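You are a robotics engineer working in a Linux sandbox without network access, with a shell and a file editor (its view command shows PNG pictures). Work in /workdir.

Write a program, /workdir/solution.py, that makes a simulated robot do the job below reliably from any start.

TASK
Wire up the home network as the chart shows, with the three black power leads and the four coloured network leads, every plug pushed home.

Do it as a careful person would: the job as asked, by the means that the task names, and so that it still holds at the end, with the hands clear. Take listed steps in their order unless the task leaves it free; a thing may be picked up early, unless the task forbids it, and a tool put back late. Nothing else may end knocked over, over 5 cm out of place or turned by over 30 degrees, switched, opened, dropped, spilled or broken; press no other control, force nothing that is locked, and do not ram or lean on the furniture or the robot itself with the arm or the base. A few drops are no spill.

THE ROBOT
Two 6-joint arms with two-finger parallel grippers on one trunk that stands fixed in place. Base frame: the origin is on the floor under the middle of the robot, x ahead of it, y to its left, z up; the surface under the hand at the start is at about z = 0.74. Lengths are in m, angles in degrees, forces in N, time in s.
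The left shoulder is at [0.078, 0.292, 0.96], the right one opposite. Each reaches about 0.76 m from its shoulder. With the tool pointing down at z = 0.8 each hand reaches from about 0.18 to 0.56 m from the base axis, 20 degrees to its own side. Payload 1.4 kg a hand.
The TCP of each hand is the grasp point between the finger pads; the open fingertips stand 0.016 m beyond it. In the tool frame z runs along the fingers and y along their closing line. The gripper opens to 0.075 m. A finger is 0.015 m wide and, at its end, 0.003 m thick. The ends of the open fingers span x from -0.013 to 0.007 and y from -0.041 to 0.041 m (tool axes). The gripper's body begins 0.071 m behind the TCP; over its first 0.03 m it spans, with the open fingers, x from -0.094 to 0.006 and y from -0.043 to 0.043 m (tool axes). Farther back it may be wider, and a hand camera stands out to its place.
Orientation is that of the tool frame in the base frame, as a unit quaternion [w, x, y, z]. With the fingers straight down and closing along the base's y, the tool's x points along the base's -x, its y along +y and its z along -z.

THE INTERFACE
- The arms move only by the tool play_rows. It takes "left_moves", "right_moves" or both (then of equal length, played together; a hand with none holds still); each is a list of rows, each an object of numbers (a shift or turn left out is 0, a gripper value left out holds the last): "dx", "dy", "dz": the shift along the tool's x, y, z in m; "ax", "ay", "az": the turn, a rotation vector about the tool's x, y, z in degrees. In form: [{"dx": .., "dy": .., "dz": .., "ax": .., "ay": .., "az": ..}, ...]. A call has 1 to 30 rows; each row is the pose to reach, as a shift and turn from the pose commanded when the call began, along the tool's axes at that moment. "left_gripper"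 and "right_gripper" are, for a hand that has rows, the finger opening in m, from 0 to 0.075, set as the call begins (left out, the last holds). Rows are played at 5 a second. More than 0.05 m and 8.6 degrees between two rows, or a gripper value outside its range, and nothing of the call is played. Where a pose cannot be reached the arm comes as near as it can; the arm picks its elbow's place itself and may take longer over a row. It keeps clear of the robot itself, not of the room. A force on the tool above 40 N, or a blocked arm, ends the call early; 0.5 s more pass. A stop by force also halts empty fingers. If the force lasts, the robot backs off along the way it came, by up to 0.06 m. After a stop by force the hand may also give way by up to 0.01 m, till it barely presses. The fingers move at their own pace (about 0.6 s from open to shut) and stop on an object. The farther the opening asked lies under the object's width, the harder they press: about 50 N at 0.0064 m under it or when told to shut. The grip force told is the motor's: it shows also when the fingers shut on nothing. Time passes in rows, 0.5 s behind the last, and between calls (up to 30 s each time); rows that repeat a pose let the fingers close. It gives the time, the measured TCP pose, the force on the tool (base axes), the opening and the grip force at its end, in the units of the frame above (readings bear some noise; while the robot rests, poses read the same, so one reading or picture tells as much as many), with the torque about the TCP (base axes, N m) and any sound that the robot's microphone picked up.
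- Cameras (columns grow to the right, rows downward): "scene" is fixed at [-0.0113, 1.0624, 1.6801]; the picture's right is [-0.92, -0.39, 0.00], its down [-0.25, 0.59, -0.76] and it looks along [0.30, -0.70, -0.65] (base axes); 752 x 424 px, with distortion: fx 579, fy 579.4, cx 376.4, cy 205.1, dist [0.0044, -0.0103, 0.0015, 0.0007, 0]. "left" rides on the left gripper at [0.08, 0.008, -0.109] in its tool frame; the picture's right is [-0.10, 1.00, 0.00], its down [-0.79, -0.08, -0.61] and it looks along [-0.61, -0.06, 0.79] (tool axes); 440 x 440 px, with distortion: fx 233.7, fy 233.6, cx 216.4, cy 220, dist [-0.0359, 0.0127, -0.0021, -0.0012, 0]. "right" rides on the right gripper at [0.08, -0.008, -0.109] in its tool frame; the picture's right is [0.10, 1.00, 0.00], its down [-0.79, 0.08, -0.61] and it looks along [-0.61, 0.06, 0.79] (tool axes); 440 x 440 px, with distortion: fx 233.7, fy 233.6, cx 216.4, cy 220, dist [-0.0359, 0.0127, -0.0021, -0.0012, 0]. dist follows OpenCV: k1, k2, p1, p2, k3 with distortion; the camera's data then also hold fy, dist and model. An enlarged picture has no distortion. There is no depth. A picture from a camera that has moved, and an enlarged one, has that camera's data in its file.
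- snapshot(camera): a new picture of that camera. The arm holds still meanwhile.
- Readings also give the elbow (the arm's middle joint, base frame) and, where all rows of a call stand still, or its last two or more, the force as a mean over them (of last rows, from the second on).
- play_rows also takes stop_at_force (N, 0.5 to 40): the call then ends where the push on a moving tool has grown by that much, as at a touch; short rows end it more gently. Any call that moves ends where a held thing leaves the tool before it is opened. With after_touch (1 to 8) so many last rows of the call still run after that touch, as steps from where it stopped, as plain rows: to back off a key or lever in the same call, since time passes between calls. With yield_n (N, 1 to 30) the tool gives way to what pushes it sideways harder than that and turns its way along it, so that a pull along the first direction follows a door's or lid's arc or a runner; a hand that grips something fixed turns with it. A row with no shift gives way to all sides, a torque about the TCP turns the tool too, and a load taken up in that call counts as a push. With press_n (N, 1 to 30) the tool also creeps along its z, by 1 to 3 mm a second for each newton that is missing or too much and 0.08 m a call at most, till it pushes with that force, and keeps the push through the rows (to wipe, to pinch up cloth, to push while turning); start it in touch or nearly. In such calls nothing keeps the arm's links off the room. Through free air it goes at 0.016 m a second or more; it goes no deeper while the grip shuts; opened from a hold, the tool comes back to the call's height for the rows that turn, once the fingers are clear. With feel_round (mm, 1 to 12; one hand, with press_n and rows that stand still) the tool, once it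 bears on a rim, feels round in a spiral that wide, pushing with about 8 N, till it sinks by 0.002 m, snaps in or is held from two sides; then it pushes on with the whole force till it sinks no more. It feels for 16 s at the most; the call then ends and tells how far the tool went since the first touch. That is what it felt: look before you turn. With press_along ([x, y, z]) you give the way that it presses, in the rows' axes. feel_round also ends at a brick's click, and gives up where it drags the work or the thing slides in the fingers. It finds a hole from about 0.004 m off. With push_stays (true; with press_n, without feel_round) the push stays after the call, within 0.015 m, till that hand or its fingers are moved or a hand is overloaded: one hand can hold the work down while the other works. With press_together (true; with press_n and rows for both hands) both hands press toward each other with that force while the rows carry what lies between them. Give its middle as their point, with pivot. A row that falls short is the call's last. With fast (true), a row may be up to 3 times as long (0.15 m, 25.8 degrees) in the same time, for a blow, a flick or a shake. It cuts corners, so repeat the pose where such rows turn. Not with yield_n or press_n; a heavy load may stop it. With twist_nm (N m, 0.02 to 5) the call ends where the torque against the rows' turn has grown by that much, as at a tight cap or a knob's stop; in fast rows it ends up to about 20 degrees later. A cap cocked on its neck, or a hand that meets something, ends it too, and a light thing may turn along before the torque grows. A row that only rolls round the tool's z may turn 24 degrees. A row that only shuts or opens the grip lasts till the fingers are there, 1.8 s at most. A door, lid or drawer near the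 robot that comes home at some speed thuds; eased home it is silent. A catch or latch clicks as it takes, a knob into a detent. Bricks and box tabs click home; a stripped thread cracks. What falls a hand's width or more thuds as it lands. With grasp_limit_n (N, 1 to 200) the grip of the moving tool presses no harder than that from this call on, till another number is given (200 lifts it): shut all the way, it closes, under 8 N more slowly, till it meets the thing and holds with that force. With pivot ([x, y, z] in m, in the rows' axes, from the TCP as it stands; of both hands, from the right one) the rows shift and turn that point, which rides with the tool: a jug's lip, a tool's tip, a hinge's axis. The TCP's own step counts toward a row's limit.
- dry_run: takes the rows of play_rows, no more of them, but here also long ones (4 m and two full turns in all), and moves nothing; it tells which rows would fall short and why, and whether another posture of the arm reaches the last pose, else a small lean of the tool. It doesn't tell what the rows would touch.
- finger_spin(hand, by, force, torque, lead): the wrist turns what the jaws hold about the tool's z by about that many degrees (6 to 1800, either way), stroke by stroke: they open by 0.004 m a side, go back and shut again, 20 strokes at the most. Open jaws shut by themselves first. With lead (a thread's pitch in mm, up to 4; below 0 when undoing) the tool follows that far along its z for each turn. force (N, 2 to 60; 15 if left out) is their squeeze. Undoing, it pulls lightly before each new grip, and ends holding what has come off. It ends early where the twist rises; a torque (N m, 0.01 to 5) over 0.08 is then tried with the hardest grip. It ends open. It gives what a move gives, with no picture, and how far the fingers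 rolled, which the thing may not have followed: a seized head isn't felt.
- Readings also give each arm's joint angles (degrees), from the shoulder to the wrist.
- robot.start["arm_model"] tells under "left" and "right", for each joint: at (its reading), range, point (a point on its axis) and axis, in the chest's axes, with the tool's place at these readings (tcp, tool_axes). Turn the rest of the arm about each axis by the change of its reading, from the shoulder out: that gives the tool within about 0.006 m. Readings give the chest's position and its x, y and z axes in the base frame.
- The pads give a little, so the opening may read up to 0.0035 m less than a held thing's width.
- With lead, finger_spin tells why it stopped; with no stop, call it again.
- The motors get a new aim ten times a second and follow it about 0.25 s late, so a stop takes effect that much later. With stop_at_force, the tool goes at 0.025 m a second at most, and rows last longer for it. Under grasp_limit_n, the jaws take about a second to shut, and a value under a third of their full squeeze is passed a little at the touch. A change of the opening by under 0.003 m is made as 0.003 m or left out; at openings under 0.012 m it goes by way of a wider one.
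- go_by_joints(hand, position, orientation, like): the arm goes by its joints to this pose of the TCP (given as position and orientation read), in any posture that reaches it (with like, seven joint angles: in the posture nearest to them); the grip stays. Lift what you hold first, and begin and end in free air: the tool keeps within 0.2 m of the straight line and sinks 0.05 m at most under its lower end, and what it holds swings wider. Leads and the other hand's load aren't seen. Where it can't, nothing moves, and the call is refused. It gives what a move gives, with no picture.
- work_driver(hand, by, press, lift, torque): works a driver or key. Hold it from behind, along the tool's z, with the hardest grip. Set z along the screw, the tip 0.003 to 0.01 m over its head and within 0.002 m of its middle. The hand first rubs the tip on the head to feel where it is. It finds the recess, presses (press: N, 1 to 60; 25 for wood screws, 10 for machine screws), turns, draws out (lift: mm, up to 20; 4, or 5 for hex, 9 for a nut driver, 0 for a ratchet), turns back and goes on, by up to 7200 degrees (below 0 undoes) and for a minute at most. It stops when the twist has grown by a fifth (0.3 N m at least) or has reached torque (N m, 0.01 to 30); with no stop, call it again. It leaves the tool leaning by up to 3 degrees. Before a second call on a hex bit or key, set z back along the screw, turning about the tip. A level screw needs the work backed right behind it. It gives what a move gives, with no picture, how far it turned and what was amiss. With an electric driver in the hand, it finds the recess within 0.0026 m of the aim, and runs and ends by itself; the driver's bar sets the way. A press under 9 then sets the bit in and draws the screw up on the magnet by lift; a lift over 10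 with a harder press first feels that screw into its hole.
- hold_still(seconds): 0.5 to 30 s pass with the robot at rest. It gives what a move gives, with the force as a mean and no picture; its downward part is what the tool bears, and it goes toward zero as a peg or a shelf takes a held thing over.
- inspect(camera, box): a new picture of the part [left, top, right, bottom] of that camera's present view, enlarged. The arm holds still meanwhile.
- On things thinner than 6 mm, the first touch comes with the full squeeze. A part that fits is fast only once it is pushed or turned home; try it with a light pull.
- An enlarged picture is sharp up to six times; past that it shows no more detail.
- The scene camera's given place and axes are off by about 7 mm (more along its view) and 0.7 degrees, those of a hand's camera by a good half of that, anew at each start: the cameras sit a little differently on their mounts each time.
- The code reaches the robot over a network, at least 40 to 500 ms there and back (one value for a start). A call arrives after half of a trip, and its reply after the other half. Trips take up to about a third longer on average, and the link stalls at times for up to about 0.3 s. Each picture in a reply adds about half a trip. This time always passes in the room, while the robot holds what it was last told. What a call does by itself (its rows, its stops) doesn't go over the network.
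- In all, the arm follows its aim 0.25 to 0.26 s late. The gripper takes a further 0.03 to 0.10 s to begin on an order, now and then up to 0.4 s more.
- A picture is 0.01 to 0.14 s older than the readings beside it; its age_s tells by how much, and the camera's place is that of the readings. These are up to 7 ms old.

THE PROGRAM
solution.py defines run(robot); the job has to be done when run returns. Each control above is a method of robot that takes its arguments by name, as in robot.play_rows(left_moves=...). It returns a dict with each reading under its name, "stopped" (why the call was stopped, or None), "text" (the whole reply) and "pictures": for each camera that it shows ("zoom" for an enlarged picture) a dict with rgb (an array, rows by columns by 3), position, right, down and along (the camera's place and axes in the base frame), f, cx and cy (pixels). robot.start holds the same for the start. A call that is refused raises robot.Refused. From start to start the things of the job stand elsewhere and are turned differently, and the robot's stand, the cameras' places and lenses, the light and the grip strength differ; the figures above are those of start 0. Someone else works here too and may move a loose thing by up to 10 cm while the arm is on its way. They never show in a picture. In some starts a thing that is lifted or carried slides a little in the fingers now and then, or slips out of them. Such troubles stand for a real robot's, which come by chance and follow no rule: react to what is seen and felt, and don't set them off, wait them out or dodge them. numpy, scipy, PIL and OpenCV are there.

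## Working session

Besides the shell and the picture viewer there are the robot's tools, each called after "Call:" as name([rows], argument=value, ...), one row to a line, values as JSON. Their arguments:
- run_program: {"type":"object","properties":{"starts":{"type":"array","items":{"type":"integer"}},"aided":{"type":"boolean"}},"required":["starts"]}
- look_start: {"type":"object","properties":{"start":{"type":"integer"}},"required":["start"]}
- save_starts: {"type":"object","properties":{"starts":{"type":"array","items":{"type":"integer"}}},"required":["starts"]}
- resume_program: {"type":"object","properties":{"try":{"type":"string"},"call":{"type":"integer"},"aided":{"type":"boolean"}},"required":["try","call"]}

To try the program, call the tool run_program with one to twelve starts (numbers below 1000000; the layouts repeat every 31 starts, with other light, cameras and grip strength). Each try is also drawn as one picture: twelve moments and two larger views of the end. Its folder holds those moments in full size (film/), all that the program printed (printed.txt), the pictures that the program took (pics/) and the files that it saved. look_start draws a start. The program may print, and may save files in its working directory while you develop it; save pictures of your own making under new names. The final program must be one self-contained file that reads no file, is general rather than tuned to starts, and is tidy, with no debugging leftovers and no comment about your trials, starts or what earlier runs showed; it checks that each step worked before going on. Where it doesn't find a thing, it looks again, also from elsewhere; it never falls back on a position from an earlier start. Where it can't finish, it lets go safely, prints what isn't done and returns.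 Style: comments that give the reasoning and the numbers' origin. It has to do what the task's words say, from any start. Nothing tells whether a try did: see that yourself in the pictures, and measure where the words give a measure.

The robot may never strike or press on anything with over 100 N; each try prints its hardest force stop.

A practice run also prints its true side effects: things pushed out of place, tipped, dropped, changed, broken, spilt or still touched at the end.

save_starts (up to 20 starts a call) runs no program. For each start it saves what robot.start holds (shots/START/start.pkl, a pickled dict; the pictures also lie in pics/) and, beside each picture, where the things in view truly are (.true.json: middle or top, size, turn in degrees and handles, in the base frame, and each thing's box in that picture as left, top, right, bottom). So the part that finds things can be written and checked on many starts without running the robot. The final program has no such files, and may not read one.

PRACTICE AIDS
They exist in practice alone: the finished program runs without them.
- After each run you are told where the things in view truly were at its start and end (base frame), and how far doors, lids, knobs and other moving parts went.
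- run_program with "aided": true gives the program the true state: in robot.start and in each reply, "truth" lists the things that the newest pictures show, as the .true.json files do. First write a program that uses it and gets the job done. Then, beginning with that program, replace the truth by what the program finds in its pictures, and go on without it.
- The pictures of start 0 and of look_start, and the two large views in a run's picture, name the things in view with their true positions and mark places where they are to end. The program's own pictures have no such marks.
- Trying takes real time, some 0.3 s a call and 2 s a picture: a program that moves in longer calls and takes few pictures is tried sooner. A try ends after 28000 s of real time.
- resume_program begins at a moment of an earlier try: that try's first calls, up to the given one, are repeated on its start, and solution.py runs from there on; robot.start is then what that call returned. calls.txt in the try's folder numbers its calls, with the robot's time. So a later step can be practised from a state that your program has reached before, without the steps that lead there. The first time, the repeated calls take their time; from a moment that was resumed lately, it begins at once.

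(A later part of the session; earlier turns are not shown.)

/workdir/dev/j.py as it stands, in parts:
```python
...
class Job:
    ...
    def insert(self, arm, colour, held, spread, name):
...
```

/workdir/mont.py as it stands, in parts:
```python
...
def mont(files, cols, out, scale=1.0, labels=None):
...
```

```bash
cd /workdir/dev; cat s.py
```

```text
from k import *
from itertools import combinations

TABLE_EDGE = -0.262
COLOURS = ("red", "yellow", "green", "blue", "black")
CABLE_LENGTH, CABLE_STEP = 0.312, 0.006
BOOT_END = np.array([-35.2 * MM, 0, 0])

def ramp(value, low, high):
    return np.clip((value - low) / (high - low), 0, 1)

def norm(v):
    return np.linalg.norm(v, axis=-1)

def box_corners(x0, x1, y0, y1, z0, z1):
    return np.array([(x, y, z) for x in (x0, x1) for y in (y0, y1) for z in (z0, z1)], float)

class Light(Picture):  #DEV
    def __init__(self, p): self.__dict__.update(p.__getstate__())  #DEV
    def sees(self, pixels): return sample(self.free, pixels) > 0  #DEV
    def __setstate__(self, state): self.__dict__.update(state)  #DEV
    def full(self):  #DEV
        p = Picture.__new__(Picture); p.__setstate__(dict(self.__dict__)); return p  #DEV
CHROMA = {"red": 0.9, "yellow": 1.0, "green": 0.52, "blue": 0.7}

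class View:
    """A picture with its camera's place in the rack's frame, sorted into the leads' colours."""

    def __init__(self, picture):
        self.camera = picture.camera
        self.picture = Light(picture)  #DEV
        camera = self.camera
        height, width = picture.free.shape
        K = np.array([[picture.focal[0], 0, picture.centre[0]], [0, picture.focal[1], picture.centre[1]], [0, 0, 1]])
        self.matrix = (K @ inverse(camera)[:3]).astype(np.float32)
        grid = np.dstack([*np.meshgrid(np.arange(width), np.arange(height)), np.ones((height, width))]) @ np.linalg.inv(K).T
        source = picture.project(grid)
        log, free = sample(picture.log, source), picture.sees(source)
        free[[0, -1]] = free[:, [0, -1]] = False
        rays = grid @ camera[:3, :3].T
        ground = camera[:3, 3] - rays * (camera[2, 3] / np.minimum(rays[..., 2:], -0.05))
        def covered(corners):
            mask = np.zeros((height, width), np.uint8)
            cv2.fillConvexPoly(mask, cv2.convexHull(np.clip(self.pixels(corners), -5000, 5000).round().astype(np.int32)), 1)
            return mask > 0
        board = covered(box_corners(BOARD_X - MM, 0.1, -BOARD_Y, BOARD_Y, -MM, BOARD_Z + MM))
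        dark = {name: covered(box_corners(-MM, 0.1, (DEVICES[name][1] - 11) * MM, (DEVICES[name][0] + 11) * MM, BOARD_Z - MM, TOP_Z + MM))
                for name in ("router", "switch")}
        table = free & (ground[..., 0] > TABLE_EDGE) & (ground[..., 0] < 0) & (np.abs(ground[..., 1]) < 0.45)
        light = log.mean(2)
        chroma = log - light[..., None]
        chroma = chroma - (np.median(chroma[table], 0) if table.any() else 0)
        strength = norm(chroma)
        shares = {}
        for colour in COLOURS[:4]:
            along = chroma @ unit(HUES[colour] - HUES[colour].mean())
            behind = 0.42 * (board if colour == "yellow" else dark["switch"] if colour == "blue" else 0)
            shares[colour] = ramp((along - behind) / CHROMA[colour], 0.15, 0.52) * ramp(along / (strength + 1e-6), 0.8, 0.92)
        coloured = np.max(list(shares.values()), 0)
        size = 2 * int(0.012 * picture.focal[0] / max(camera[2, 3], 0.15)) + 1
        ambient = cv2.morphologyEx(light, cv2.MORPH_CLOSE, cv2.getStructuringElement(cv2.MORPH_ELLIPSE, (size, size)))
        shares["black"] = ramp(ambient - light, 0.15, 0.5) * ramp(strength, 0.3, 0.15)
        shade = ramp(np.percentile(light[table], 70) - light, 0.35, 0.7) if table.any() else 0
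        trust = free * ramp(np.abs(ground[..., 1] - camera[1, 3]), 0.3, 0.15)
        self.maps, self.ground_y = {}, ground[..., 1].astype(np.float16)
        for colour, share in shares.items():
            hidden = np.clip(np.maximum(coloured, shares["black"] * 0.7) - share, 0, 1)
            weight = trust * (1 - 0.85 * hidden)
            if colour == "black":
                weight = weight * (ground[..., 0] > TABLE_EDGE + 3 * MM) * ~(dark["router"] | dark["switch"] | board) * (1 - 0.65 * shade * (1 - share))
            self.maps[colour] = (255 * np.dstack([share * weight, weight])).astype(np.uint8)

    def forget(self, low, high):
        self.gone = getattr(self, "gone", []) + [(low, high)]  #DEV
        for values in self.maps.values():
            values[(self.ground_y > low) & (self.ground_y < high)] = 0

    def __getstate__(self): return (self.picture, getattr(self, "gone", []))  #DEV
    def __setstate__(self, state): self.__init__(state[0].full() if isinstance(state[0], Light) else state[0]); [self.forget(*g) for g in state[1]]  #DEV

    def pixels(self, points):
        seen = np.asarray(points, np.float32) @ self.matrix[:, :3].T + self.matrix[:, 3]
        return seen[..., :2] / np.maximum(seen[..., 2:], 0.01)

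def vote(samples):
    """From -1 (bare in the views that see a point) to 1 (of that colour in all of them).
    One view alone says nothing about depth, so the strongest yes counts only in part."""
    yes, weight = np.moveaxis(np.sum(samples, 0, dtype=np.float32), -1, 0) / 255
    strongest = np.max([values[..., 0] for values in samples], 0) * np.float32(0.7 / 255)
    return (2 * yes - weight - strongest) / (weight - strongest + 0.35)

def evidence(views, colour, points):
    return vote([sample(view.maps[colour], view.pixels(points)) for view in views])

def nearest_views(views, point, count):
    return sorted(views, key=lambda view: abs(view.camera[1, 3] - point[1]))[:count]

def heading(yaw, pitch):
    return np.stack([np.cos(yaw) * np.cos(pitch), np.sin(yaw) * np.cos(pitch), np.sin(pitch)], -1)

def plug_pose(middle, yaw, pitch=0.0, roll=0.0):
    rotation = Rotation.from_euler("ZYX", [yaw, -pitch, roll]).as_matrix()
    return pose(rotation, middle - rotation @ PLUG_MIDDLE)

def plug_angles(plug):
    yaw, pitch, roll = Rotation.from_matrix(plug[:3, :3]).as_euler("ZYX")
    return yaw, -pitch, roll

# Spots along and across a plug's outline, from the body's middle, and whether they are of its colour.
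TEMPLATE = np.array([(x, y, 1) for x in (8.5, 4, 0, -4, -8.5) for y in (-4.2, 0, 4.2)] + [(x, 0, 1) for x in (-14, -18, -22, -26, -30)]
                    + [(x, y, -1) for x in (8, 0, -8) for y in (-10.5, 10.5)] + [(x, y, -1) for x in (-21, -28) for y in (-6.5, 6.5)]
                    + [(x, y, -1) for x in (19, 23) for y in (-5.5, 5.5)] + [(28, 0, -1), (32, 0, -1)])

def plug_likeness(views, colour, states):
    """States hold the body's middle, yaw and pitch."""
    axis = heading(states[:, 3], states[:, 4])
    samples = []
    for view in views:
        across = unit(np.cross(axis, states[:, :3] - view.camera[:3, 3]))
        points = states[:, None, :3] + MM * (TEMPLATE[:, :1] * axis[:, None] + TEMPLATE[:, 1:2] * across[:, None])
        samples.append(sample(view.maps[colour], view.pixels(points)))
    value = vote(samples)
    return np.where(TEMPLATE[:, 2] > 0, value, -0.7 * value).mean(1)

def find_plugs(views, colour, count, y_range=(-0.55, 0.55)):
    """Likely loose plugs of that colour, the best first, as (likeness, pose)."""
    x, y, z = np.arange(-0.3, 0.0, 0.003), np.arange(*y_range, 0.003), MM * np.array([6, 11, 17, 24, 32, 41, 51])
    grid = np.stack(np.meshgrid(x, y, z, indexing="ij"), -1).astype(np.float32)
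    volume = cv2.GaussianBlur(evidence(views, colour, grid), (0, 0), 1.1) - 2 * z.astype(np.float32)
    top, level = volume.max(2), volume.argmax(2)
    peaks = np.argwhere((top == cv2.dilate(top, np.ones((5, 5)))) & (top > 0))
    rng, found = np.random.default_rng(0), []
    for i, j in sorted(peaks, key=lambda at: -top[tuple(at)])[:3 * count]:
        middle = grid[i, j, level[i, j]].astype(float)
        near = nearest_views(views, middle, 5)
        states = np.c_[np.tile(middle, (720, 1)), np.linspace(-np.pi, np.pi, 720), np.zeros(720)]
        for spread in (1, 0.7, 0.5, 0.3, 0.15):
            states += spread * rng.normal(size=states.shape) * [3 * MM, 3 * MM, 3 * MM, 0.12, 0.15] * (np.arange(len(states)) % 10 > 0)[:, None]
            states[:, 2] = np.maximum(states[:, 2], 6 * MM + 12 * MM * np.abs(states[:, 4]))
            score = plug_likeness(near, colour, states) - 2 * (states[:, 2] - 6 * MM) - 0.05 * np.abs(states[:, 4])
            # Both ways round are kept: the cable decides later which end is the nose.
            order = np.argsort(-score)
            same = np.cos(states[order, 3] - states[order[0], 3]) > 0
            best = [order[same][:10], order[~same][:10]]
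            leaders = [(score[side[0]], states[side[0]]) for side in best if len(side)]
            states = np.repeat(states[np.concatenate(best)], 20, 0)
        found += leaders
    plugs = []
    for score, state in sorted(found, key=lambda f: -f[0]):
        plug = plug_pose(state[:3], state[3], state[4])
        if score > 0.25 and not any(same_body(plug, other) and plug[:3, 0] @ other[:3, 0] > 0 for _, other in plugs):
            plugs.append((score, plug))
    return plugs[:count]

def same_body(a, b):
    spine = np.outer([-24, -18, -12, -6, 0], [MM, 0, 0])
    return norm(apply(a, spine)[:, None] - apply(b, spine)).min() < 6.5 * MM

def rest_cost(points):
    """A cable likes to lie on the table, and can't be inside the rack."""
    return 2 * np.abs(points[..., 2] - 2 * MM) + (points[..., 2] / 0.13) ** 2 + 2 * ((points[..., 0] > 0.004) & (points[..., 2] < TOP_Z) & (np.abs(points[..., 1]) < BOARD_Y))

STRAIN = 2.0

def follow(views, colour, plug):
    """Beam search along the cable from a plug: the best few courses of each length, as (score, points)."""
    width = 200
    yaw, pitch, _ = plug_angles(plug)
    bends = np.radians([(a, b) for a in (0, -4, 4, -9, 9, -16, 16, -26, 26) for b in (0, -7, 7, -16, 16)])
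    strain = (bends ** 2).sum(1) * STRAIN
    courses, angles, score = apply(plug, BOOT_END + [[CABLE_STEP, 0, 0], [0, 0, 0]])[None], np.array([[yaw + np.pi, -pitch]]), np.zeros(1)
    found = [(0.0, courses[0])]
    for count in range(1, 37):
        parent = np.repeat(np.arange(len(courses)), len(bends))
        angles = (angles[:, None] + bends).reshape(-1, 2)
        at = courses[parent, -1] + CABLE_STEP * heading(*angles.T)
        grounded = (at[:, 2] < 2 * MM) & (at[:, 0] > TABLE_EDGE)
        at[grounded, 2], angles[grounded, 1] = 2 * MM, 0
        score = score[parent] + evidence(nearest_views(views, at[0], 6), colour, at) - np.tile(strain, len(score)) - rest_cost(at)
        order = np.argsort(-score)[:10 * width]
        def distinct(size, count):
            cells = np.round(np.c_[at[order] / size, angles[order] / size * 0.015]).astype(int) @ 409 ** np.arange(5)
            return order[np.sort(np.unique(cells, return_index=True)[1])[:count]]
        if count % 2 == 0:
            found += [(score[i], np.vstack([courses[parent[i]], at[i]])) for i in distinct(0.012, 4)]
        keep = distinct(0.004, width)
        courses, angles, score = np.concatenate([courses[parent[keep]], at[keep, None]], 1), angles[keep], score[keep]
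    return found

def join(views, colour, first, second):
    """The best whole cable from the courses that leave two plugs, with a smooth bridge of the length that is left between them."""
    def ends(found):
        return (np.array([s for s, _ in found]), np.array([c[-1] for _, c in found]), unit(np.array([c[-1] - c[-2] for _, c in found])),
                np.array([len(c) - 2 for _, c in found]) * CABLE_STEP)
    (s0, p0, d0, l0), (s1, p1, d1, l1) = ends(first), ends(second)
    left = CABLE_LENGTH - l0[:, None] - l1
    i, j = np.nonzero((left > 0.02) & (norm(p0[:, None] - p1) < left + 0.012))
    if not len(i):
        return -1.0, None
    best = np.argsort(-(s0[i] + s1[j] + 0.4 * left[i, j] / CABLE_STEP))[:1500]
    i, j = i[best], j[best]
    left, t = left[i, j], np.linspace(0, 1, 17)[:, None]
    chord = p0[i, None] + (3 * t ** 2 - 2 * t ** 3) * (p1[j] - p0[i])[:, None]
    bulge = t * (1 - t) ** 2 * d0[i, None] + t ** 2 * (1 - t) * d1[j, None]
    size = left.copy()
    for _ in range(5):
        bridge = chord + size[:, None, None] * bulge
        size = np.clip(size + 1.5 * (left - norm(np.diff(bridge, axis=1)).sum(1)), 0.9 * left, 2.2 * left)
    bridge[..., 2] = np.where(bridge[..., 0] > TABLE_EDGE, np.maximum(bridge[..., 2], 2 * MM), bridge[..., 2])
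    links = np.diff(bridge, axis=1)
    steps = norm(links) / CABLE_STEP
    bends = norm(np.diff(np.concatenate([d0[i, None], unit(links), -d1[j, None]], 1), axis=1))
    middles = bridge[:, 1:] - links / 2
    score = (s0[i] + s1[j] + ((evidence(views, colour, middles) - rest_cost(middles)) * steps).sum(1)
             - STRAIN * (bends ** 2).sum(1) / steps.mean(1) - ((steps.sum(1) * CABLE_STEP - left) / 0.008) ** 2)
    k = score.argmax()
    course = np.vstack([first[i[k]][1][1:-1], bridge[k], second[j[k]][1][-2:0:-1]])
    run = np.r_[0, np.cumsum(norm(np.diff(course, axis=0)))]
    return score[k] * CABLE_STEP / CABLE_LENGTH, np.column_stack([np.interp(np.linspace(0, run[-1], 105), run, axis) for axis in course.T])

def find_leads(views, colour, count, plugs):
    """The likeliest count leads between the plugs (likeness, pose), as (score, index, index, course), and their lead over the next best choice."""
    courses = [follow(views, colour, plug) for _, plug in plugs]
    leads = []
    for a, b in combinations(range(len(plugs)), 2):
        if not same_body(plugs[a][1], plugs[b][1]):
            score, course = join(nearest_views(views, (plugs[a][1][:3, 3] + plugs[b][1][:3, 3]) / 2, 7), colour, courses[a], courses[b])
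            if course is not None:
                leads.append((score + (plugs[a][0] + plugs[b][0]) / 2, a, b, course))
    choices = []
    for choice in combinations(sorted(leads, key=lambda lead: -lead[0])[:25], count):
        ends = [end for lead in choice for end in lead[1:3]]
        if len(set(ends)) == len(ends) and not any(same_body(plugs[a][1], plugs[b][1]) for a, b in combinations(ends, 2)):
            choices.append((sum(lead[0] for lead in choice), choice))
    choices.sort(key=lambda choice: -choice[0])
    return (choices[0][1], choices[0][0] - (choices[1][0] if len(choices) > 1 else 0)) if choices else ([], 0)
```

```bash
cd /workdir/runs/017_start5; grep -v '  plug' notes.txt | cut -c1-190 | head -120; ls | head -80 | tr '\n' ' '; sort -k2 -n ../../tmp/mon.txt | tail -2
```

```text
#24 calibrated 111111111 [ 0.49 -0.02  0.74  0.  ]
#47 calibrated 111111111 [ 0.49 -0.02  0.74  0.01]
#72 PLAN black router 12V left 0.0 (-52,223,6|-15,0) other (-67,171,6|-14,0)
#78 grasp 0.0 0.028 0.0 0.0
#82 shut 0.0108 [-0.7  1.1 -1.1] [-0.3  0.4  1.3]
#97 push router 12V HOME 20 [-3.9, 1.2, 0.6] [5.4, 1.3, 2.6] [-16.7   0.8  -0.8]
#110 PLAN black backup 12V left 0.0 (-67,171,6|-5,0) other (0,212,45|0,-0)
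#116 grasp 0.0 0.028 0.0 0.0
#120 shut 0.0108 [-1.5  0.2 -0.6] [-1.   0.8  1.3]
#139 push backup 12V HOME 24 [-2.8, 1.7, 0.9] [7.8, 3.5, 2.7] [-20.2   3.5  -1.6]
#154 PLAN red modem LAN left 0.0 (-71,332,6|5,0) other (-67,278,6|4,-0)
#160 grasp 0.0 0.028 0.0 0.0
#166 shut 0.0128 [ 0.4 -0.8 -0.4] [-0.7 -0.7  0.9]
#185 push modem LAN HOME 20 [-1.6, 0.6, 1.3] [6.0, -0.3, 2.7] [-12.5   0.7  -3.5]
#192 PLAN red router WAN left 0.0 (-28,253,6|-13,-0) other (0,313,45|0,-0)
#198 grasp 0.0 0.028 0.0 0.0
#203 shut 0.0128 [ 0.6  0.1 -0.1] [-1.9  1.1  0.9]
#222 push router WAN HOME 20 [-1.8, 1.8, 0.9] [6.5, 1.0, 2.9] [-15.3   2.2  -5.1]
#235 PLAN black backup 9V left 0.64 (-83,66,6|-17,-0) other (-69,119,6|-16,1)
#235 shift 0.26 right [-143.   82.   18.] 0.09 [-216.   92.   18.]
#243 pinched 0.0018 [ 0.3 -0.3 -0.9] [-1.7 -2.4  0.4]
#246 laid 0.0018
#257 PLAN black backup 9V left 1.08 (-114,73,6|-12,-0) other (-71,118,6|-17,0)
#257 shift 0.15 left [-157.   83.   18.] 0.0 [-100.   70.   18.]
#263 pinched 0.0018 [ 0.7 -1.   0.1] [ 2.2 -1.8  3.9]
#266 laid 0.0016
#276 PLAN blue switch 2 right 0.0 (-75,-202,6|-4,0) other (-76,-257,6|-5,-0)
#283 grasp 0.0 0.028 0.0 0.0
#287 shut 0.0128 [ 0.7 -0.5  0.1] [-1.1 -0.2  1.2]
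#300 push switch 2 HOME 16 [-2.3, -0.1, 0.1] [4.2, -0.1, 1.6] [-10.9  -1.1  -2.1]
#311 PLAN blue wall LOFT right 0.0 (-67,-262,6|-36,-0) other (0,-174,45|0,-0)
#317 grasp 0.0 0.028 0.0 0.0
#321 shut 0.0128 [ 0.6 -0.1 -0.6] [-1.9 -1.   0.6]
#335 push wall LOFT HOME 16 [-2.1, 0.1, -0.1] [4.1, 0.6, 1.2] [-11.2   0.7  -2. ]
#350 PLAN black backup 5V right 0.0 (-74,-74,6|-3,-0) other (-75,-129,6|-2,0)
#356 grasp 0.0 0.028 0.0 0.0
#365 shut 0.0108 [-0.1  1.  -0.8] [0.6 0.1 0.5]
#383 push backup 5V HOME 20 [-4.3, -1.4, 1.0] [4.9, -1.8, 2.5] [-19.6  -3.1   2.7]
#392 find black [(1.47), (1.23)] 0.0
#392 PLAN black switch 5V right 0.0 (-74,-131,6|-30,0) other (0,-41,45|0,-0)
#398 grasp 0.0 0.028 0.0 0.0
#402 shut 0.0108 [-0.3  1.4 -0.1] [-1.4 -1.1  0.2]
#416 push switch 5V HOME 20 [-4.3, -0.8, -0.0] [5.1, -1.4, 1.8] [-16.    0.4   1.1]
#427 PLAN black backup 9V left 0.0 (-59,51,6|-27,-15) other (-67,134,6|12,0)
#434 grasp 0.0 0.028 0.0 0.0
#438 shut 0.0108 [-0.1 -0.4 -0.3] [ 0.2 -0.8  0.9]
#454 push backup 9V HOME 24 [-1.7, 1.6, 0.6] [9.0, 2.4, 2.0] [-20.7   2.3  -2.8]
#463 PLAN black modem 9V left 0.0 (-64,134,6|23,-1) other (0,35,45|0,-0)
#466 TROUBLE the plug isn't where it was seen
#480 PLAN black modem 9V left 0.5 (-63,134,6|22,-4) other (0,35,45|0,-0)
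#486 grasp 0.5 0.028 0.0 0.0
#490 shut 0.0146 [-0.8 -0.2  0.3] [-1.1  0.6  1.4]
#490 TROUBLE the fingers didn't shut on the plug's sides
#504 PLAN black modem 9V left 1.0 (-65,135,6|24,-2) other (0,35,45|0,-0)
#504 shift 0.46 left [-126.  100.   18.] 0.13 [-104.  104.   18.]
#513 pinched 0.0024 [ 3.9 -4.2  0.5] [-1.  -0.3  9.3]
#516 laid 0.0024
#526 PLAN black modem 9V left 0.0 (-39,138,6|25,-6) other (0,35,45|0,-0)
#532 TROUBLE the plug isn't where it was seen
#546 PLAN black modem 9V left 0.5 (-39,138,6|25,-6) other (0,35,45|0,-0)
#549 TROUBLE the plug isn't where it was seen
#563 PLAN black modem 9V left 1.0 (-40,137,6|26,-6) other (0,35,45|0,-0)
#569 grasp 1.0 0.028 0.0 0.0
#574 shut 0.0144 [ 0.5 -0.3 -1. ] [ 0.5 -0.1  0.3]
#574 TROUBLE the fingers didn't shut on the plug's sides
#588 PLAN black modem 9V left 1.5 (-39,139,6|26,-6) other (0,35,45|0,-0)
#588 shift 0.34 left [-95. 112.  23.] 0.07 [-96.  92.  18.]
#595 pinched 0.002 [-0.6 -0.2 -0.7] [ 0.2 -0.5  0.6]
#598 laid 0.002
#608 PLAN black modem 9V left 0.0 (-36,125,6|26,-8) other (0,35,45|0,-0)
#614 grasp 0.0 0.028 0.0 0.0
#618 shut 0.0152 [-0.5  0.2 -0.6] [-0.1 -0.4  0.8]
#618 TROUBLE the fingers didn't shut on the plug's sides
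#632 PLAN black modem 9V left 0.5 (-38,124,7|27,-8) other (0,35,45|0,-0)
#635 TROUBLE the plug isn't where it was seen
#649 PLAN black modem 9V left 1.0 (-36,125,6|28,-9) other (0,35,45|0,-0)
#652 TROUBLE the plug isn't where it was seen
#666 PLAN black modem 9V left 1.5 (-37,124,6|28,-8) other (0,35,45|0,-0)
#666 shift 0.38 left [-92.  97.  28.] 0.08 [-96.  77.  18.]
#673 pinched 0.0018 [ 0.  -0.9 -0.8] [-2.5  0.5  0.6]
#676 laid 0.0018
#684 PLAN black modem 9V left 0.0 (-42,107,9|25,-4) other (0,35,45|0,-0)
#690 TROUBLE the plug isn't where it was seen
#704 PLAN black modem 9V left 0.5 (-39,108,7|25,-10) other (0,35,45|0,-0)
#707 TROUBLE the plug isn't where it was seen
#721 PLAN black modem 9V left 1.0 (-39,108,7|25,-10) other (0,35,45|0,-0)
#727 grasp 1.0 0.028 0.0 0.0
#731 shut 0.014 [ 0.2 -0.1 -1. ] [ 1.7 -0.4  1.5]
#731 TROUBLE the fingers didn't shut on the plug's sides
#745 PLAN black modem 9V left 1.5 (-39,109,7|25,-10) other (0,35,45|0,-0)
#751 grasp 1.5 0.028 0.0 0.0
#755 shut 0.0136 [ 0.1 -0.6 -0.3] [-1.8  1.7  1. ]
#755 TROUBLE the fingers didn't shut on the plug's sides
#769 PLAN black modem 9V left 2.0 (-37,108,6|24,-10) other (0,35,45|0,-0)
#769 shift 0.34 left [-77.  90.  24.] 0.07 [-100.   89.   18.]
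#777 pinched 0.0018 [-0.4 -0.2 -0.9] [-1.7  1.   1.6]
#780 laid 0.0018
#788 PLAN black modem 9V left 0.0 (-57,117,7|26,-6) other (0,35,45|0,-0)
#794 grasp 0.0 0.028 0.0 0.0
#798 shut 0.0148 [-0.1 -0.3 -0.3] [ 0.1 -1.4  1.1]
#798 TROUBLE the fingers didn't shut on the plug's sides
#812 PLAN black modem 9V left 0.5 (-57,117,6|29,-7) other (0,35,45|0,-0)
#815 TROUBLE the plug isn't where it was seen
#829 PLAN black modem 9V left 1.0 (-56,118,6|28,-10) other (0,35,45|0,-0)
#835 grasp 1.0 0.028 0.0 0.0
#839 shut 0.0148 [ 0.3 -0.6  0.6] [-0.4  0.7  0.1]
#839 TROUBLE the fingers didn't shut on the plug's sides
#856 port modem LAN [ 0.8 -0.3 -0.2] 0.88 empty 0.43
#859 port router 12V [-0.2 -0.7  0.1] 0.55 empty 0.27
#862 port router WAN [0.8 0.6 0.1] 0.82 empty 0.29
#865 port backup 9V [ 0.7  0.4 -0.1] 0.86 empty 0.18
#869 port backup 12V [1.2 0.8 0.1] 0.63 empty 0.61
#872 port backup 5V [ 0.6  0.3 -0.1] 0.83 empty 0.2
#875 port switch 5V [2.  0.5 0.1] 0.52 empty 0.29
#878 port switch 2 [-0.3  0.5 -0.1] 0.84 empty 0.32
#881 port wall LOFT [-0.4  0.2 -0.1] 0.89 empty 0.48
#882 END 9 1020 227
calls.txt ck_0072.pkl ck_0110.pkl ck_0154.pkl ck_0192.pkl ck_0235.pkl ck_0257.pkl ck_0276.pkl ck_0311.pkl ck_0350.pkl ck_0392.pkl ck_0427.pkl ck_0463.pkl ck_0480.pkl ck_0504.pkl ck_0526.pkl ck_0546.pkl ck_0563.pkl ck_0588.pkl ck_0608.pkl ck_0632.pkl ck_0649.pkl ck_0666.pkl ck_0684.pkl ck_0704.pkl ck_0721.pkl ck_0745.pkl ck_0769.pkl ck_0788.pkl ck_0812.pkl ck_0829.pkl film film.png log.pkl notes.txt pics plug_0075.jpg plug_0078.jpg plug_0084.jpg plug_0086.jpg plug_0113.jpg plug_0116.jpg plug_0122.jpg plug_0124.jpg plug_0157.jpg plug_0160.jpg plug_0168.jpg plug_0170.jpg plug_0195.jpg plug_0198.jpg plug_0205.jpg plug_0207.jpg plug_0280.jpg plug_0283.jpg plug_0289.jpg plug_0291.jpg plug_0314.jpg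 plug_0317.jpg plug_0323.jpg plug_0325.jpg plug_0353.jpg plug_0356.jpg plug_0367.jpg plug_0369.jpg plug_0395.jpg plug_0398.jpg plug_0404.jpg plug_0406.jpg plug_0431.jpg plug_0434.jpg plug_0440.jpg plug_0442.jpg plug_0466.jpg plug_0483.jpg plug_0486.jpg plug_0529.jpg plug_0532.jpg plug_0549.jpg plug_0566.jpg plug_0569.jpg 19:20:51 1418 2.05 1.77 0.99 2/159 3457 18
19:24:11 1441 2.11 1.85 1.16 3/159 3548 18
```

```bash
cd /workdir/runs/017_start5; cat ../../mont.py; rm -f ../../tmp/a.png; python -c "
import sys; sys.path.insert(0,'/workdir')
from mont import mont
import cv2
f=['plug_0466.jpg','plug_0483.jpg','plug_0486.jpg','plug_0529.jpg','plug_0532.jpg','plug_0569.jpg','plug_0614.jpg','plug_0794.jpg']
import os
f=[x for x in f if os.path.exists(x)]
print([cv2.imread(x).shape for x in f])
mont([cv2.imread(x) for x in f],4,'/workdir/tmp/a.png',0.8,f)
"
```

```text
import sys, cv2, numpy as np
def mont(files, cols, out, scale=1.0, labels=None):
    ims=[cv2.imread(f) if isinstance(f,str) else f for f in files]
    ims=[cv2.resize(i,None,fx=scale,fy=scale,interpolation=cv2.INTER_AREA if scale<1 else cv2.INTER_CUBIC) for i in ims]
    h=max(i.shape[0] for i in ims); w=max(i.shape[1] for i in ims)
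    rows=(len(ims)+cols-1)//cols
    M=np.zeros((rows*h,cols*w,3),np.uint8)
    for k,i in enumerate(ims):
        r,c=divmod(k,cols); M[r*h:r*h+i.shape[0],c*w:c*w+i.shape[1]]=i
        lab=labels[k] if labels else (files[k][-24:] if isinstance(files[k],str) else str(k))
        cv2.putText(M,str(lab),(c*w+3,r*h+13),0,0.42,(0,255,255),1)
    cv2.imwrite(out,M)
if __name__=='__main__':
    mont(sys.argv[4:],int(sys.argv[1]),sys.argv[3],float(sys.argv[2]))
[(440, 440, 3), (440, 440, 3), (440, 440, 3), (440, 440, 3), (440, 440, 3), (440, 440, 3), (440, 440, 3), (440, 440, 3)]
```

View /workdir/tmp/a.png

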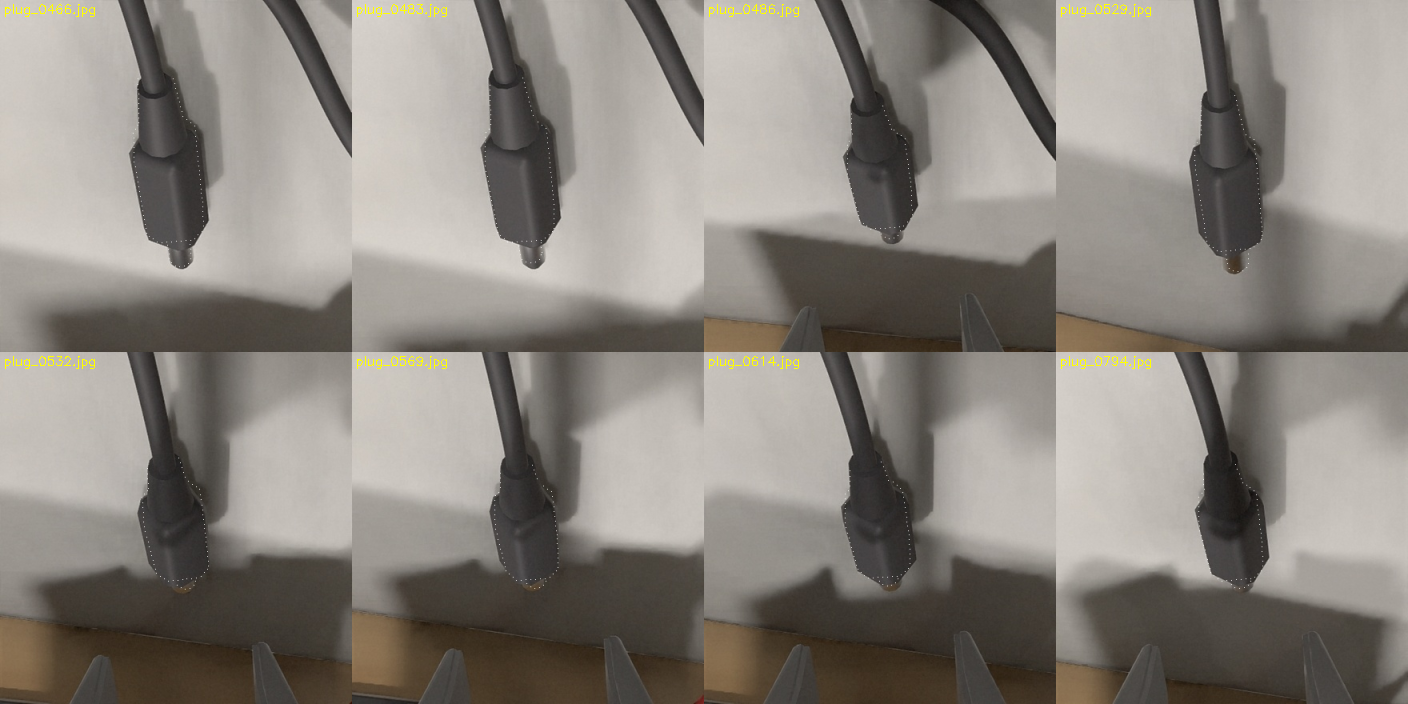

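```bash
cd /workdir/runs; for s in 1 12 23; do echo "== $s"; grep -v '  plug\|grasp 0.0\|calibrated' 017_start$s/notes.txt | grep -v 'shut 0.01[02]8' | cut -c1-150; done
```

```text
== 1
#72 PLAN black backup 5V left 0.0 (-57,-69,6|-23,0) other (-79,-119,6|-25,-0)
#85 shut 0.0109 [ 1.6 -0.8  0.8] [ 2.2 -0.7  0.2]
#99 push backup 5V HOME 24 [-2.5, 1.8, 0.2] [8.0, 2.5, 2.5] [-17.    2.5  -4. ]
#108 PLAN black switch 5V right 0.0 (-78,-119,6|-28,0) other (0,-41,45|0,-0)
#122 shut 0.0109 [-0.1 -0.7 -0.3] [-1.5 -1.3  1.2]
#138 push switch 5V HOME 20 [-4.0, -1.9, 0.6] [5.4, -2.2, 1.9] [-19.9  -4.1   0.1]
#150 PLAN black router 12V left 0.0 (-83,203,6|-3,0) other (-89,150,6|-8,-0)
#161 shut 0.0109 [-0.5  0.2  0.2] [-0.5 -0.2  1. ]
#182 push router 12V HOME 24 [-2.4, 0.4, 1.1] [8.1, -0.4, 3.6] [-13.3  -0.1  -9. ]
#193 PLAN black backup 12V left 0.12 (-88,146,6|-30,-1) other (0,212,45|0,-0)
#199 grasp 0.13 0.022 0.0 0.12
#206 shut 0.0109 [ 1.1 -1.4  0. ] [ 0.3  0.4 -0.3]
#221 push backup 12V HOME 20 [-2.4, 1.9, 0.5] [6.8, 1.9, 2.3] [-11.3  -0.4  -1.2]
#236 PLAN red modem LAN left 0.0 (-102,350,6|28,0) other (-73,305,6|29,-0)
#261 push modem LAN HOME 16 [-0.5, -0.4, 0.0] [5.8, -0.8, 1.3] [-11.6  -1.3  -1.1]
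#270 PLAN red router WAN None inf (-16,294,8|12,2) other (0,313,45|0,-0)
#270 shift 0.31 left [-85. 279.  18.] 0.11 [-104.  278.   18.]
#279 pinched 0.0035 [ 2.5 -3.  -0.5] [-0.9 -0.4 13.6]
#282 laid 0.0035
#290 PLAN red router WAN left 0.0 (-37,243,6|-21,-0) other (0,313,45|0,-0)
#316 push router WAN HOME 16 [-2.6, 0.8, 0.6] [4.4, 0.7, 1.6] [-11.4   0.8   1.7]
#329 PLAN black backup 9V left 0.0 (-38,70,6|-10,0) other (-33,124,6|-8,0)
#339 shut 0.0109 [ 0.2 -0.1 -0.5] [0.3 0.6 1. ]
#355 push backup 9V HOME 20 [-1.7, 1.9, 0.4] [6.4, 2.2, 2.0] [-19.    0.9   2.2]
#364 PLAN black modem 9V left 0.0 (-34,124,6|-10,1) other (0,35,45|0,-0)
#375 shut 0.0109 [ 2.2 -1.3  0.9] [-1.6 -0.4  0.3]
#391 push modem 9V HOME 20 [-2.7, 0.5, 1.0] [6.4, -0.3, 2.6] [-17.9  -2.   -0.3]
#404 PLAN green switch 3 right 0.0 (-55,-324,6|11,0) other (-45,-376,6|14,-0)
#432 push switch 3 HOME 20 [-2.3, -0.9, 0.7] [5.8, -1.1, 2.3] [-17.1  -2.1   1.5]
#445 PLAN green wall STUDY right 0.0 (-47,-366,6|-40,0) other (0,-212,45|0,-0)
#469 push wall STUDY HOME 20 [-2.3, -0.8, 1.1] [6.5, -1.1, 2.2] [-16.7  -0.2  -0.5]
#478 PLAN blue switch 2 right 0.1 (-151,-184,6|36,0) other (-119,-229,6|33,-3)
#489 shut 0.0131 [-0.6  0.4 -0.1] [-2.  -0.7  6.7]
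#509 push switch 2 HOME 20 [-1.8, -0.9, 0.7] [7.3, -1.0, 2.2] [-10.9   0.8  -5.5]
#520 PLAN blue wall LOFT right 0.24 (-76,-262,10|-41,-1) other (0,-174,45|0,-0)
#526 grasp 0.37 0.022 -0.012 0.216
#550 push wall LOFT failed 12 [-11.7, -0.3, -2.8] [-10.7, -0.5, -2.5] [-16.7   0.    7. ]
#563 push wall LOFT HOME 16 [-9.2, -1.7, 0.9] [2.2, -1.3, 2.3] [-13.5   0.    3.6]
#574 PLAN yellow router LAN2 left 0.0 (-79,126,6|4,-5) other (-96,52,6|-4,0)
#585 shut 0.0131 [ 1.4 -0.8  0.2] [-0.6  0.6 -0.4]
#605 push router LAN2 HOME 24 [0.6, 0.3, -0.3] [9.8, 0.5, 1.8] [-18.8   1.4  -1.7]
#612 PLAN yellow switch 1 None inf (-34,19,6|-14,0) other (0,90,45|0,-0)
#612 shift 0.49 right [-120.   44.   18.] 0.18 [-180.   36.   18.]
#623 pinched 0.0035 [0.4 1.5 0.5] [-3.1 -2.2  6.3]
#626 laid 0.0035
#635 PLAN yellow switch 1 left 0.0 (-93,-22,6|-45,-1) other (0,90,45|0,-0)
#661 push switch 1 HOME 24 [-0.6, 1.8, 0.5] [9.4, 3.1, 2.3] [-20.2   4.3  -1.3]
#679 port modem LAN [ 0.2 -0.5 -0. ] 0.88 empty 0.44
#682 port modem 9V [ 0.9  0.  -0. ] 0.93 empty 0.23
#685 port router 12V [ 0.6 -0.2  0. ] 0.66 empty 0.32
#688 port router WAN [0.8 0.  0.2] 0.84 empty 0.32
#691 port router LAN2 [ 0.6 -0.3 -0. ] 0.75 empty 0.32
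#694 port backup 9V [ 0.7  0.8 -0. ] 0.89 empty 0.18
#697 port backup 12V [ 0.6  0.8 -0.1] 0.93 empty 0.07
#700 port backup 5V [ 0.2  1.  -0. ] 0.9 empty 0.11
#704 port switch 5V [0.6 1.4 0. ] 0.59 empty 0.27
#707 port switch 1 [1.  1.5 0.3] 0.77 empty 0.19
#710 port switch 2 [ 0.5 -0.3  0. ] 0.67 empty 0.29
#713 port switch 3 [ 0.3 -0.2 -0. ] 0.81 empty 0.36
#716 port wall STUDY [ 0.7 -1.3 -0. ] 0.82 empty 0.5
#719 port wall LOFT [ 0.7 -0.7  0.2] 0.83 empty 0.43
#720 END 14 892 124
== 12
#72 find black [(1.61), (1.59), (1.46)] 0.11
#72 PLAN blue wall LOFT right 0.0 (-96,-264,6|-39,0) other (-57,-227,6|-38,-0)
#99 push wall LOFT HOME 20 [-1.9, -0.7, 0.2] [6.5, 0.6, 2.3] [-9.9 -0.4 -3.6]
#112 find black [(1.59), (1.56), (1.46)] 0.1
#112 PLAN blue switch 2 right 0.0 (-49,-226,6|29,0) other (0,-313,45|0,-0)
#136 push switch 2 HOME 16 [-2.5, -1.0, 0.8] [4.4, -1.4, 1.8] [-14.1  -0.8   3.3]
#149 find black [(1.59), (1.56), (1.47)] 0.11
#149 PLAN black backup 9V left 0.0 (-32,68,6|9,0) other (-43,122,6|11,1)
#174 push backup 9V HOME 20 [-3.2, 2.6, 0.7] [5.9, 3.7, 2.1] [-15.7   3.1   1.2]
#185 find black [(2.1), (1.58), (1.36)] 0.09
#185 PLAN black modem 9V left 0.0 (-41,122,7|10,1) other (0,35,45|0,-0)
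#196 shut 0.0109 [-0.5 -1.2 -0.3] [-0.4  0.6  0.3]
#215 push modem 9V HOME 20 [-2.4, -0.1, -0.0] [6.5, 1.0, 2.1] [-16.2  -0.8  -1.8]
#230 PLAN yellow router LAN2 left 0.0 (-38,7,6|4,0) other (-36,-44,6|6,0)
#244 shut 0.0127 [-0.1  0.8 -0.9] [-0.5  0.5  1.1]
#259 push router LAN2 HOME 20 [-3.2, 1.0, 1.2] [5.2, 2.4, 2.8] [-17.9   2.4   0.7]
#275 PLAN yellow switch 1 right 0.0 (-37,-40,6|-30,0) other (0,90,45|0,-0)
#289 shut 0.013 [0.  0.6 0.3] [-0.4 -0.3 -0.7]
#305 push switch 1 HOME 16 [-2.6, -0.9, 1.3] [3.7, -1.4, 2.8] [-11.4  -0.3  -1.8]
#319 PLAN black switch 5V right 0.0 (-75,-147,6|-19,0) other (-72,-99,6|-19,1)
#347 push switch 5V HOME 20 [-3.0, -1.3, 0.1] [6.3, -2.2, 1.9] [-12.8   1.3   4.3]
#356 PLAN black backup 5V right 4.28 (-39,-98,9|-33,7) other (0,-98,45|0,-0)
#356 shift 0.43 left [-134.  -56.   18.] 0.31 [-136.  -94.   18.]
#363 pinched 0.0022 [-0.9 -0.5 -0.7] [ 0.6 -0.8  3.4]
#366 laid 0.0022
#375 PLAN black backup 5V right 0.0 (-30,-62,7|-3,2) other (0,-98,45|0,-0)
#385 shut 0.0109 [-0.3 -0.5  0.4] [-0.7 -0.5  2. ]
#398 push backup 5V failed 12 [-6.8, -1.3, 0.1] [-5.8, -1.8, 0.5] [-15.4  -1.9   7.2]
#411 push backup 5V failed 12 [-6.8, -2.4, -0.1] [-5.6, -3.3, 0.7] [-14.4  -0.3   8.1]
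#423 push backup 5V failed 12 [-5.3, -2.2, 3.0] [-3.0, -2.8, 3.3] [-14.7  -1.4   6.6]
#439 push backup 5V failed 12 [-7.2, -1.7, -2.4] [-6.3, -2.4, -2.1] [-15.8  -2.    3.5]
#451 push backup 5V failed 12 [-7.3, -0.8, -0.9] [-6.8, -1.1, -0.9] [-14.8  -2.1   6.1]
#466 push backup 5V failed 12 [-7.1, -3.5, -0.9] [-5.9, -4.1, -0.4] [-14.6   0.9   9.2]
#468 TROUBLE the plug won't go into backup 5V
#476 PLAN black backup 5V right 0.0 (-39,-44,9|-4,7) other (0,-98,45|0,-0)
#482 TROUBLE the plug isn't where it was seen
#490 PLAN black backup 5V right 0.5 (-40,-46,6|-6,-0) other (0,-98,45|0,-0)
#493 TROUBLE the plug isn't where it was seen
#501 PLAN black backup 5V right 1.0 (-39,-46,6|-8,-0) other (0,-98,45|0,-0)
#504 TROUBLE the plug isn't where it was seen
#512 PLAN black backup 5V right 1.5 (-38,-44,9|-4,7) other (0,-98,45|0,-0)
#512 shift 0.08 right [-81. -42.  18.] 0.02 [-100.  -58.   18.]
#521 pinched 0.0011 [-1.1 -1.6  0.6] [-5.2 -3.   8.6]
#521 TROUBLE the fingers didn't shut on the cable
#529 PLAN black backup 5V right 1.5 (-36,-42,7|1,3) other (0,-98,45|0,-0)
#529 shift 0.15 left [-99. -44.  18.] 0.08 [-96. -44.  18.]
#537 pinched 0.002 [-0.  -1.  -0.5] [ 0.2 -0.5  0. ]
#540 laid 0.002
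#549 PLAN black backup 5V right 0.0 (-48,-23,7|22,1) other (0,-98,45|0,-0)
#562 shut 0.011 [ 0.8  0.9 -0.1] [ 0.5  0.3 -0.2]
#578 push backup 5V HOME 20 [-2.9, -1.1, 0.5] [6.4, -2.2, 2.2] [-13.4  -0.3   0.2]
#587 PLAN black router 12V left 0.17 (-83,168,6|-16,1) other (-77,149,7|-4,0)
#594 grasp 0.17 0.022 0.0 0.12
#621 push router 12V HOME 24 [-3.0, 1.1, 0.4] [7.5, 1.6, 2.3] [-14.    0.1  -4.4]
#630 PLAN black backup 12V left 0.14 (-78,146,8|-29,5) other (0,212,45|0,-0)
#656 push backup 12V HOME 24 [-2.3, 2.0, -0.0] [8.0, 4.0, 2.5] [-19.3   3.2  -1. ]
#669 PLAN red router WAN left 0.0 (-121,292,6|-18,-0) other (-104,341,7|-21,-0)
#679 shut 0.0127 [-0.6  0.1 -0.1] [-0.8  0.2  0.4]
#695 push router WAN HOME 20 [-1.5, 0.5, 0.8] [6.7, 1.0, 2.2] [-16.2   1.3  -2.9]
#708 PLAN red modem LAN left 0.0 (-97,337,6|61,-1) other (0,172,45|0,-0)
#736 push modem LAN HOME 20 [-1.6, -1.1, 0.4] [6.7, -0.3, 1.4] [-19.   -0.6   2.3]
#747 PLAN green wall STUDY right 0.0 (-41,-360,6|-10,-0) other (-34,-307,6|-10,-0)
#759 shut 0.0127 [0.1 0.  0.1] [-0.7  0.3  0.2]
#778 push wall STUDY HOME 24 [-2.2, -1.2, 0.8] [7.0, -0.4, 3.6] [-13.5  -0.4  -6.9]
#787 PLAN green switch 3 None inf (-31,-302,9|-48,6) other (0,-271,45|0,-0)
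#787 shift 0.36 right [-100. -232.   18.] 0.22 [-128. -251.   18.]
#794 pinched 0.0034 [-0.7 -0.7 -1.1] [ 1.  -0.7  2.6]
#797 laid 0.0034
#805 PLAN green switch 3 right 0.0 (-27,-209,6|15,0) other (0,-271,45|0,-0)
#815 shut 0.013 [-0.7 -0.1 -0.6] [-1.7 -0.7  1.2]
#834 push switch 3 HOME 20 [-1.9, -1.0, 0.2] [6.6, -1.2, 1.8] [-12.9  -1.9  -4.8]
#846 port wall LOFT [ 0.2 -0.7 -0.1] 0.88 empty 0.36
#849 port wall STUDY [ 0.4 -0.9 -0. ] 0.88 empty 0.49
#852 port switch 3 [ 0.6 -0.9  0. ] 0.87 empty 0.26
#855 port switch 2 [ 0.6 -0.9  0. ] 0.84 empty 0.32
#858 port switch 1 [-0.1  0.2 -0. ] 0.81 empty 0.32
#861 port switch 5V [ 0.3 -0.2  0. ] 0.59 empty 0.28
#864 port backup 5V [ 0.3  0.3 -0. ] 0.77 empty 0.27
#867 port backup 12V [ 0.7  1.1 -0. ] 0.88 empty 0.25
#871 port backup 9V [ 1.   0.6 -0.1] 0.91 empty 0.13
#874 port router LAN2 [ 1.3 -0.3  0.1] 0.76 empty 0.34
#877 port router WAN [ 1.  -0.   0.1] 0.85 empty 0.36
#880 port router 12V [ 1.  -0.4  0.2] 0.66 empty 0.22
#883 port modem 9V [ 0.8 -0.3 -0. ] 0.91 empty 0.26
#886 port modem LAN [ 0.9 -0.3  0.1] 0.85 empty 0.43
#887 END 14 955 162
== 23
#72 PLAN blue switch 2 right 0.0 (-99,-193,6|22,0) other (-79,-244,6|19,0)
#86 shut 0.0126 [-0.8  0.9 -0.2] [-1.2 -1.4  2.9]
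#100 push switch 2 HOME 20 [-0.9, -1.3, -0.2] [7.3, -2.6, 1.4] [-15.9  -1.5  -1.1]
#109 PLAN blue wall LOFT right 0.0 (-57,-256,6|-33,0) other (0,-174,45|0,-0)
#133 push wall LOFT failed 12 [-10.5, -1.3, -3.4] [-9.6, -1.4, -3.2] [-15.2   0.5   5.9]
#146 push wall LOFT HOME 16 [-3.4, -1.1, 0.3] [3.3, -0.9, 1.5] [-15.4  -0.8   1.8]
#159 PLAN black backup 5V left 0.0 (-60,-97,6|-3,0) other (-58,-150,6|-1,0)
#170 shut 0.0107 [-0.1  0.3  0.4] [-0.8  1.3  1.6]
#186 push backup 5V failed 12 [-6.0, 2.0, 1.2] [-3.0, 2.3, 1.2] [-16.7   3.1   8.9]
#199 push backup 5V failed 12 [-4.4, 2.2, 1.3] [-2.4, 2.7, 1.7] [-16.1   2.7   5.8]
#212 push backup 5V failed 12 [-4.3, 2.3, 1.9] [-2.8, 2.5, 2.1] [-12.7   1.7   0.4]
#226 push backup 5V failed 12 [-5.9, 2.2, -1.2] [-4.8, 2.5, -1.1] [-18.3   3.7   9.3]
#239 push backup 5V failed 12 [-4.1, 2.2, 1.1] [-2.3, 2.7, 1.4] [-13.8   2.5   3.3]
#251 push backup 5V failed 12 [-5.9, 0.8, -0.4] [-4.7, 1.6, 0.1] [-16.1   2.7   4.9]
#253 TROUBLE the plug won't go into backup 5V
#264 PLAN black switch 5V right 0.0 (-55,-148,6|-25,-0) other (-46,-38,6|2,-0)
#274 shut 0.0107 [-0.2  0.4 -0.3] [0.7 0.5 2.3]
#289 push switch 5V HOME 20 [-3.9, -2.9, -0.4] [5.4, -4.3, 1.5] [-12.4   2.4   3.9]
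#298 PLAN black backup 5V left 0.0 (-44,-35,6|15,-1) other (0,-98,45|0,-0)
#311 shut 0.0107 [ 1.2 -0.4 -0.4] [0.2 0.5 1.5]
#329 push backup 5V HOME 20 [-3.3, 1.7, 1.4] [5.7, 2.2, 2.6] [-17.6   3.   -2. ]
#338 PLAN yellow router LAN2 left 0.0 (-43,42,6|2,-1) other (-44,-13,6|-1,0)
#350 shut 0.0126 [ 1.8 -0.9  0.9] [-1.5  0.2  0.4]
#371 push router LAN2 HOME 20 [-2.5, 0.6, 1.3] [6.2, 0.9, 2.9] [-15.8   1.3  -2.9]
#382 find black [(1.37), (1.3)] 0.15
#382 PLAN yellow switch 1 left 0.0 (-41,-12,6|-26,0) other (0,90,45|0,-0)
#392 shut 0.0126 [-0.4  0.2 -0.7] [-1.   0.3  2. ]
#405 push switch 1 HOME 20 [-1.2, 2.5, 0.2] [7.9, 3.7, 1.6] [-14.    0.   -0.5]
#422 find black [(1.47), (1.29)] 0.09
#422 PLAN black router 12V left 0.0 (-40,183,6|8,0) other (-34,130,6|9,1)
#432 shut 0.0107 [-0.3  0.1 -0.4] [-0.6  0.   0.5]
#445 push router 12V HOME 16 [-3.5, 0.2, 0.3] [3.8, -0.4, 1.5] [-15.5   0.1   1. ]
#454 find black [(2.05), (1.36)] 0.08
#454 PLAN black backup 12V left 0.0 (-31,129,6|3,0) other (0,212,45|0,-0)
#464 shut 0.0107 [-0.6  0.4  0.3] [-0.7  0.6  0.5]
#479 push backup 12V HOME 16 [-3.6, 1.4, 0.8] [3.6, 1.7, 1.9] [-15.2   2.2   0.8]
#490 PLAN green switch 3 right 0.18 (-67,-322,7|19,-0) other (-47,-371,6|22,-0)
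#497 grasp 0.37 0.022 -0.012 0.216
#525 push switch 3 HOME 20 [-2.9, -0.5, 0.9] [5.5, -1.8, 2.1] [-18.6  -1.1   0.6]
#538 PLAN green wall STUDY right 0.03 (-46,-363,6|-39,0) other (0,-212,45|0,-0)
#548 shut 0.0126 [ 0.7 -0.5  0.1] [1.1 0.5 1.7]
#562 push wall STUDY HOME 20 [-3.1, -0.7, 0.8] [5.4, -1.8, 2.7] [-15.3  -1.4  -3.4]
#571 PLAN black modem 9V left 0.0 (-98,216,6|7,-1) other (-83,151,6|18,0)
#582 shut 0.0107 [-0.2  0.2 -0.4] [-1.2 -0.8  1.2]
#595 push modem 9V HOME 16 [-1.7, -0.0, -0.2] [5.6, -0.7, 1.1] [-15.7  -0.5   1.9]
#606 PLAN black backup 9V left 0.0 (-83,116,6|-43,-10) other (0,273,45|0,-0)
#616 shut 0.0107 [-0.8 -0.5 -0.3] [-0.1  0.2  3. ]
#632 push backup 9V HOME 24 [-3.1, 1.8, -0.6] [6.4, 2.3, 1.5] [-22.5   3.2  -3. ]
#645 PLAN red router WAN left 0.0 (-67,290,6|0,-0) other (-67,344,6|-0,0)
#656 shut 0.0126 [ 1.1 -0.3  0.3] [-2.5 -0.4  2.1]
#671 push router WAN HOME 20 [-2.2, 0.3, 0.3] [5.6, 0.7, 2.3] [-17.1   1.6  -0.6]
#682 PLAN red modem LAN left 0.0 (-66,337,6|50,0) other (0,172,45|0,-0)
#692 shut 0.0126 [ 0.8  0.4 -0.6] [-1.2 -0.5  1.5]
#706 push modem LAN HOME 20 [-1.7, -1.4, 0.1] [6.8, -1.4, 1.9] [-16.9  -0.6  -2.4]
#718 port modem LAN [ 1.1 -0.4  0.3] 0.82 empty 0.36
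#721 port modem 9V [ 0.9  0.4 -0.1] 0.9 empty 0.15
#724 port router 12V [0.6 0.2 0.1] 0.61 empty 0.22
#727 port router WAN [0.8 0.6 0.2] 0.82 empty 0.31
#730 port router LAN2 [1.1 0.5 0.2] 0.84 empty 0.25
#733 port backup 9V [-0.9  1.2  0.1] 0.85 empty 0.25
#736 port backup 12V [ 0.5  0.7 -0. ] 0.9 empty 0.19
#739 port backup 5V [ 0.8  0.4 -0.1] 0.86 empty 0.15
#743 port switch 5V [4.6 2.  0.3] 0.45 empty 0.17
#746 port switch 1 [0.5 2.3 0.1] 0.74 empty 0.22
#749 port switch 2 [ 0.3  2.  -0.1] 0.7 empty 0.21
#752 port switch 3 [ 0.3 -0.1  0. ] 0.82 empty 0.29
#755 port wall STUDY [ 0.7 -0.5  0.2] 0.87 empty 0.43
#758 port wall LOFT [ 0.6 -0.6 -0.1] 0.82 empty 0.43
#759 END 14 779 118
```

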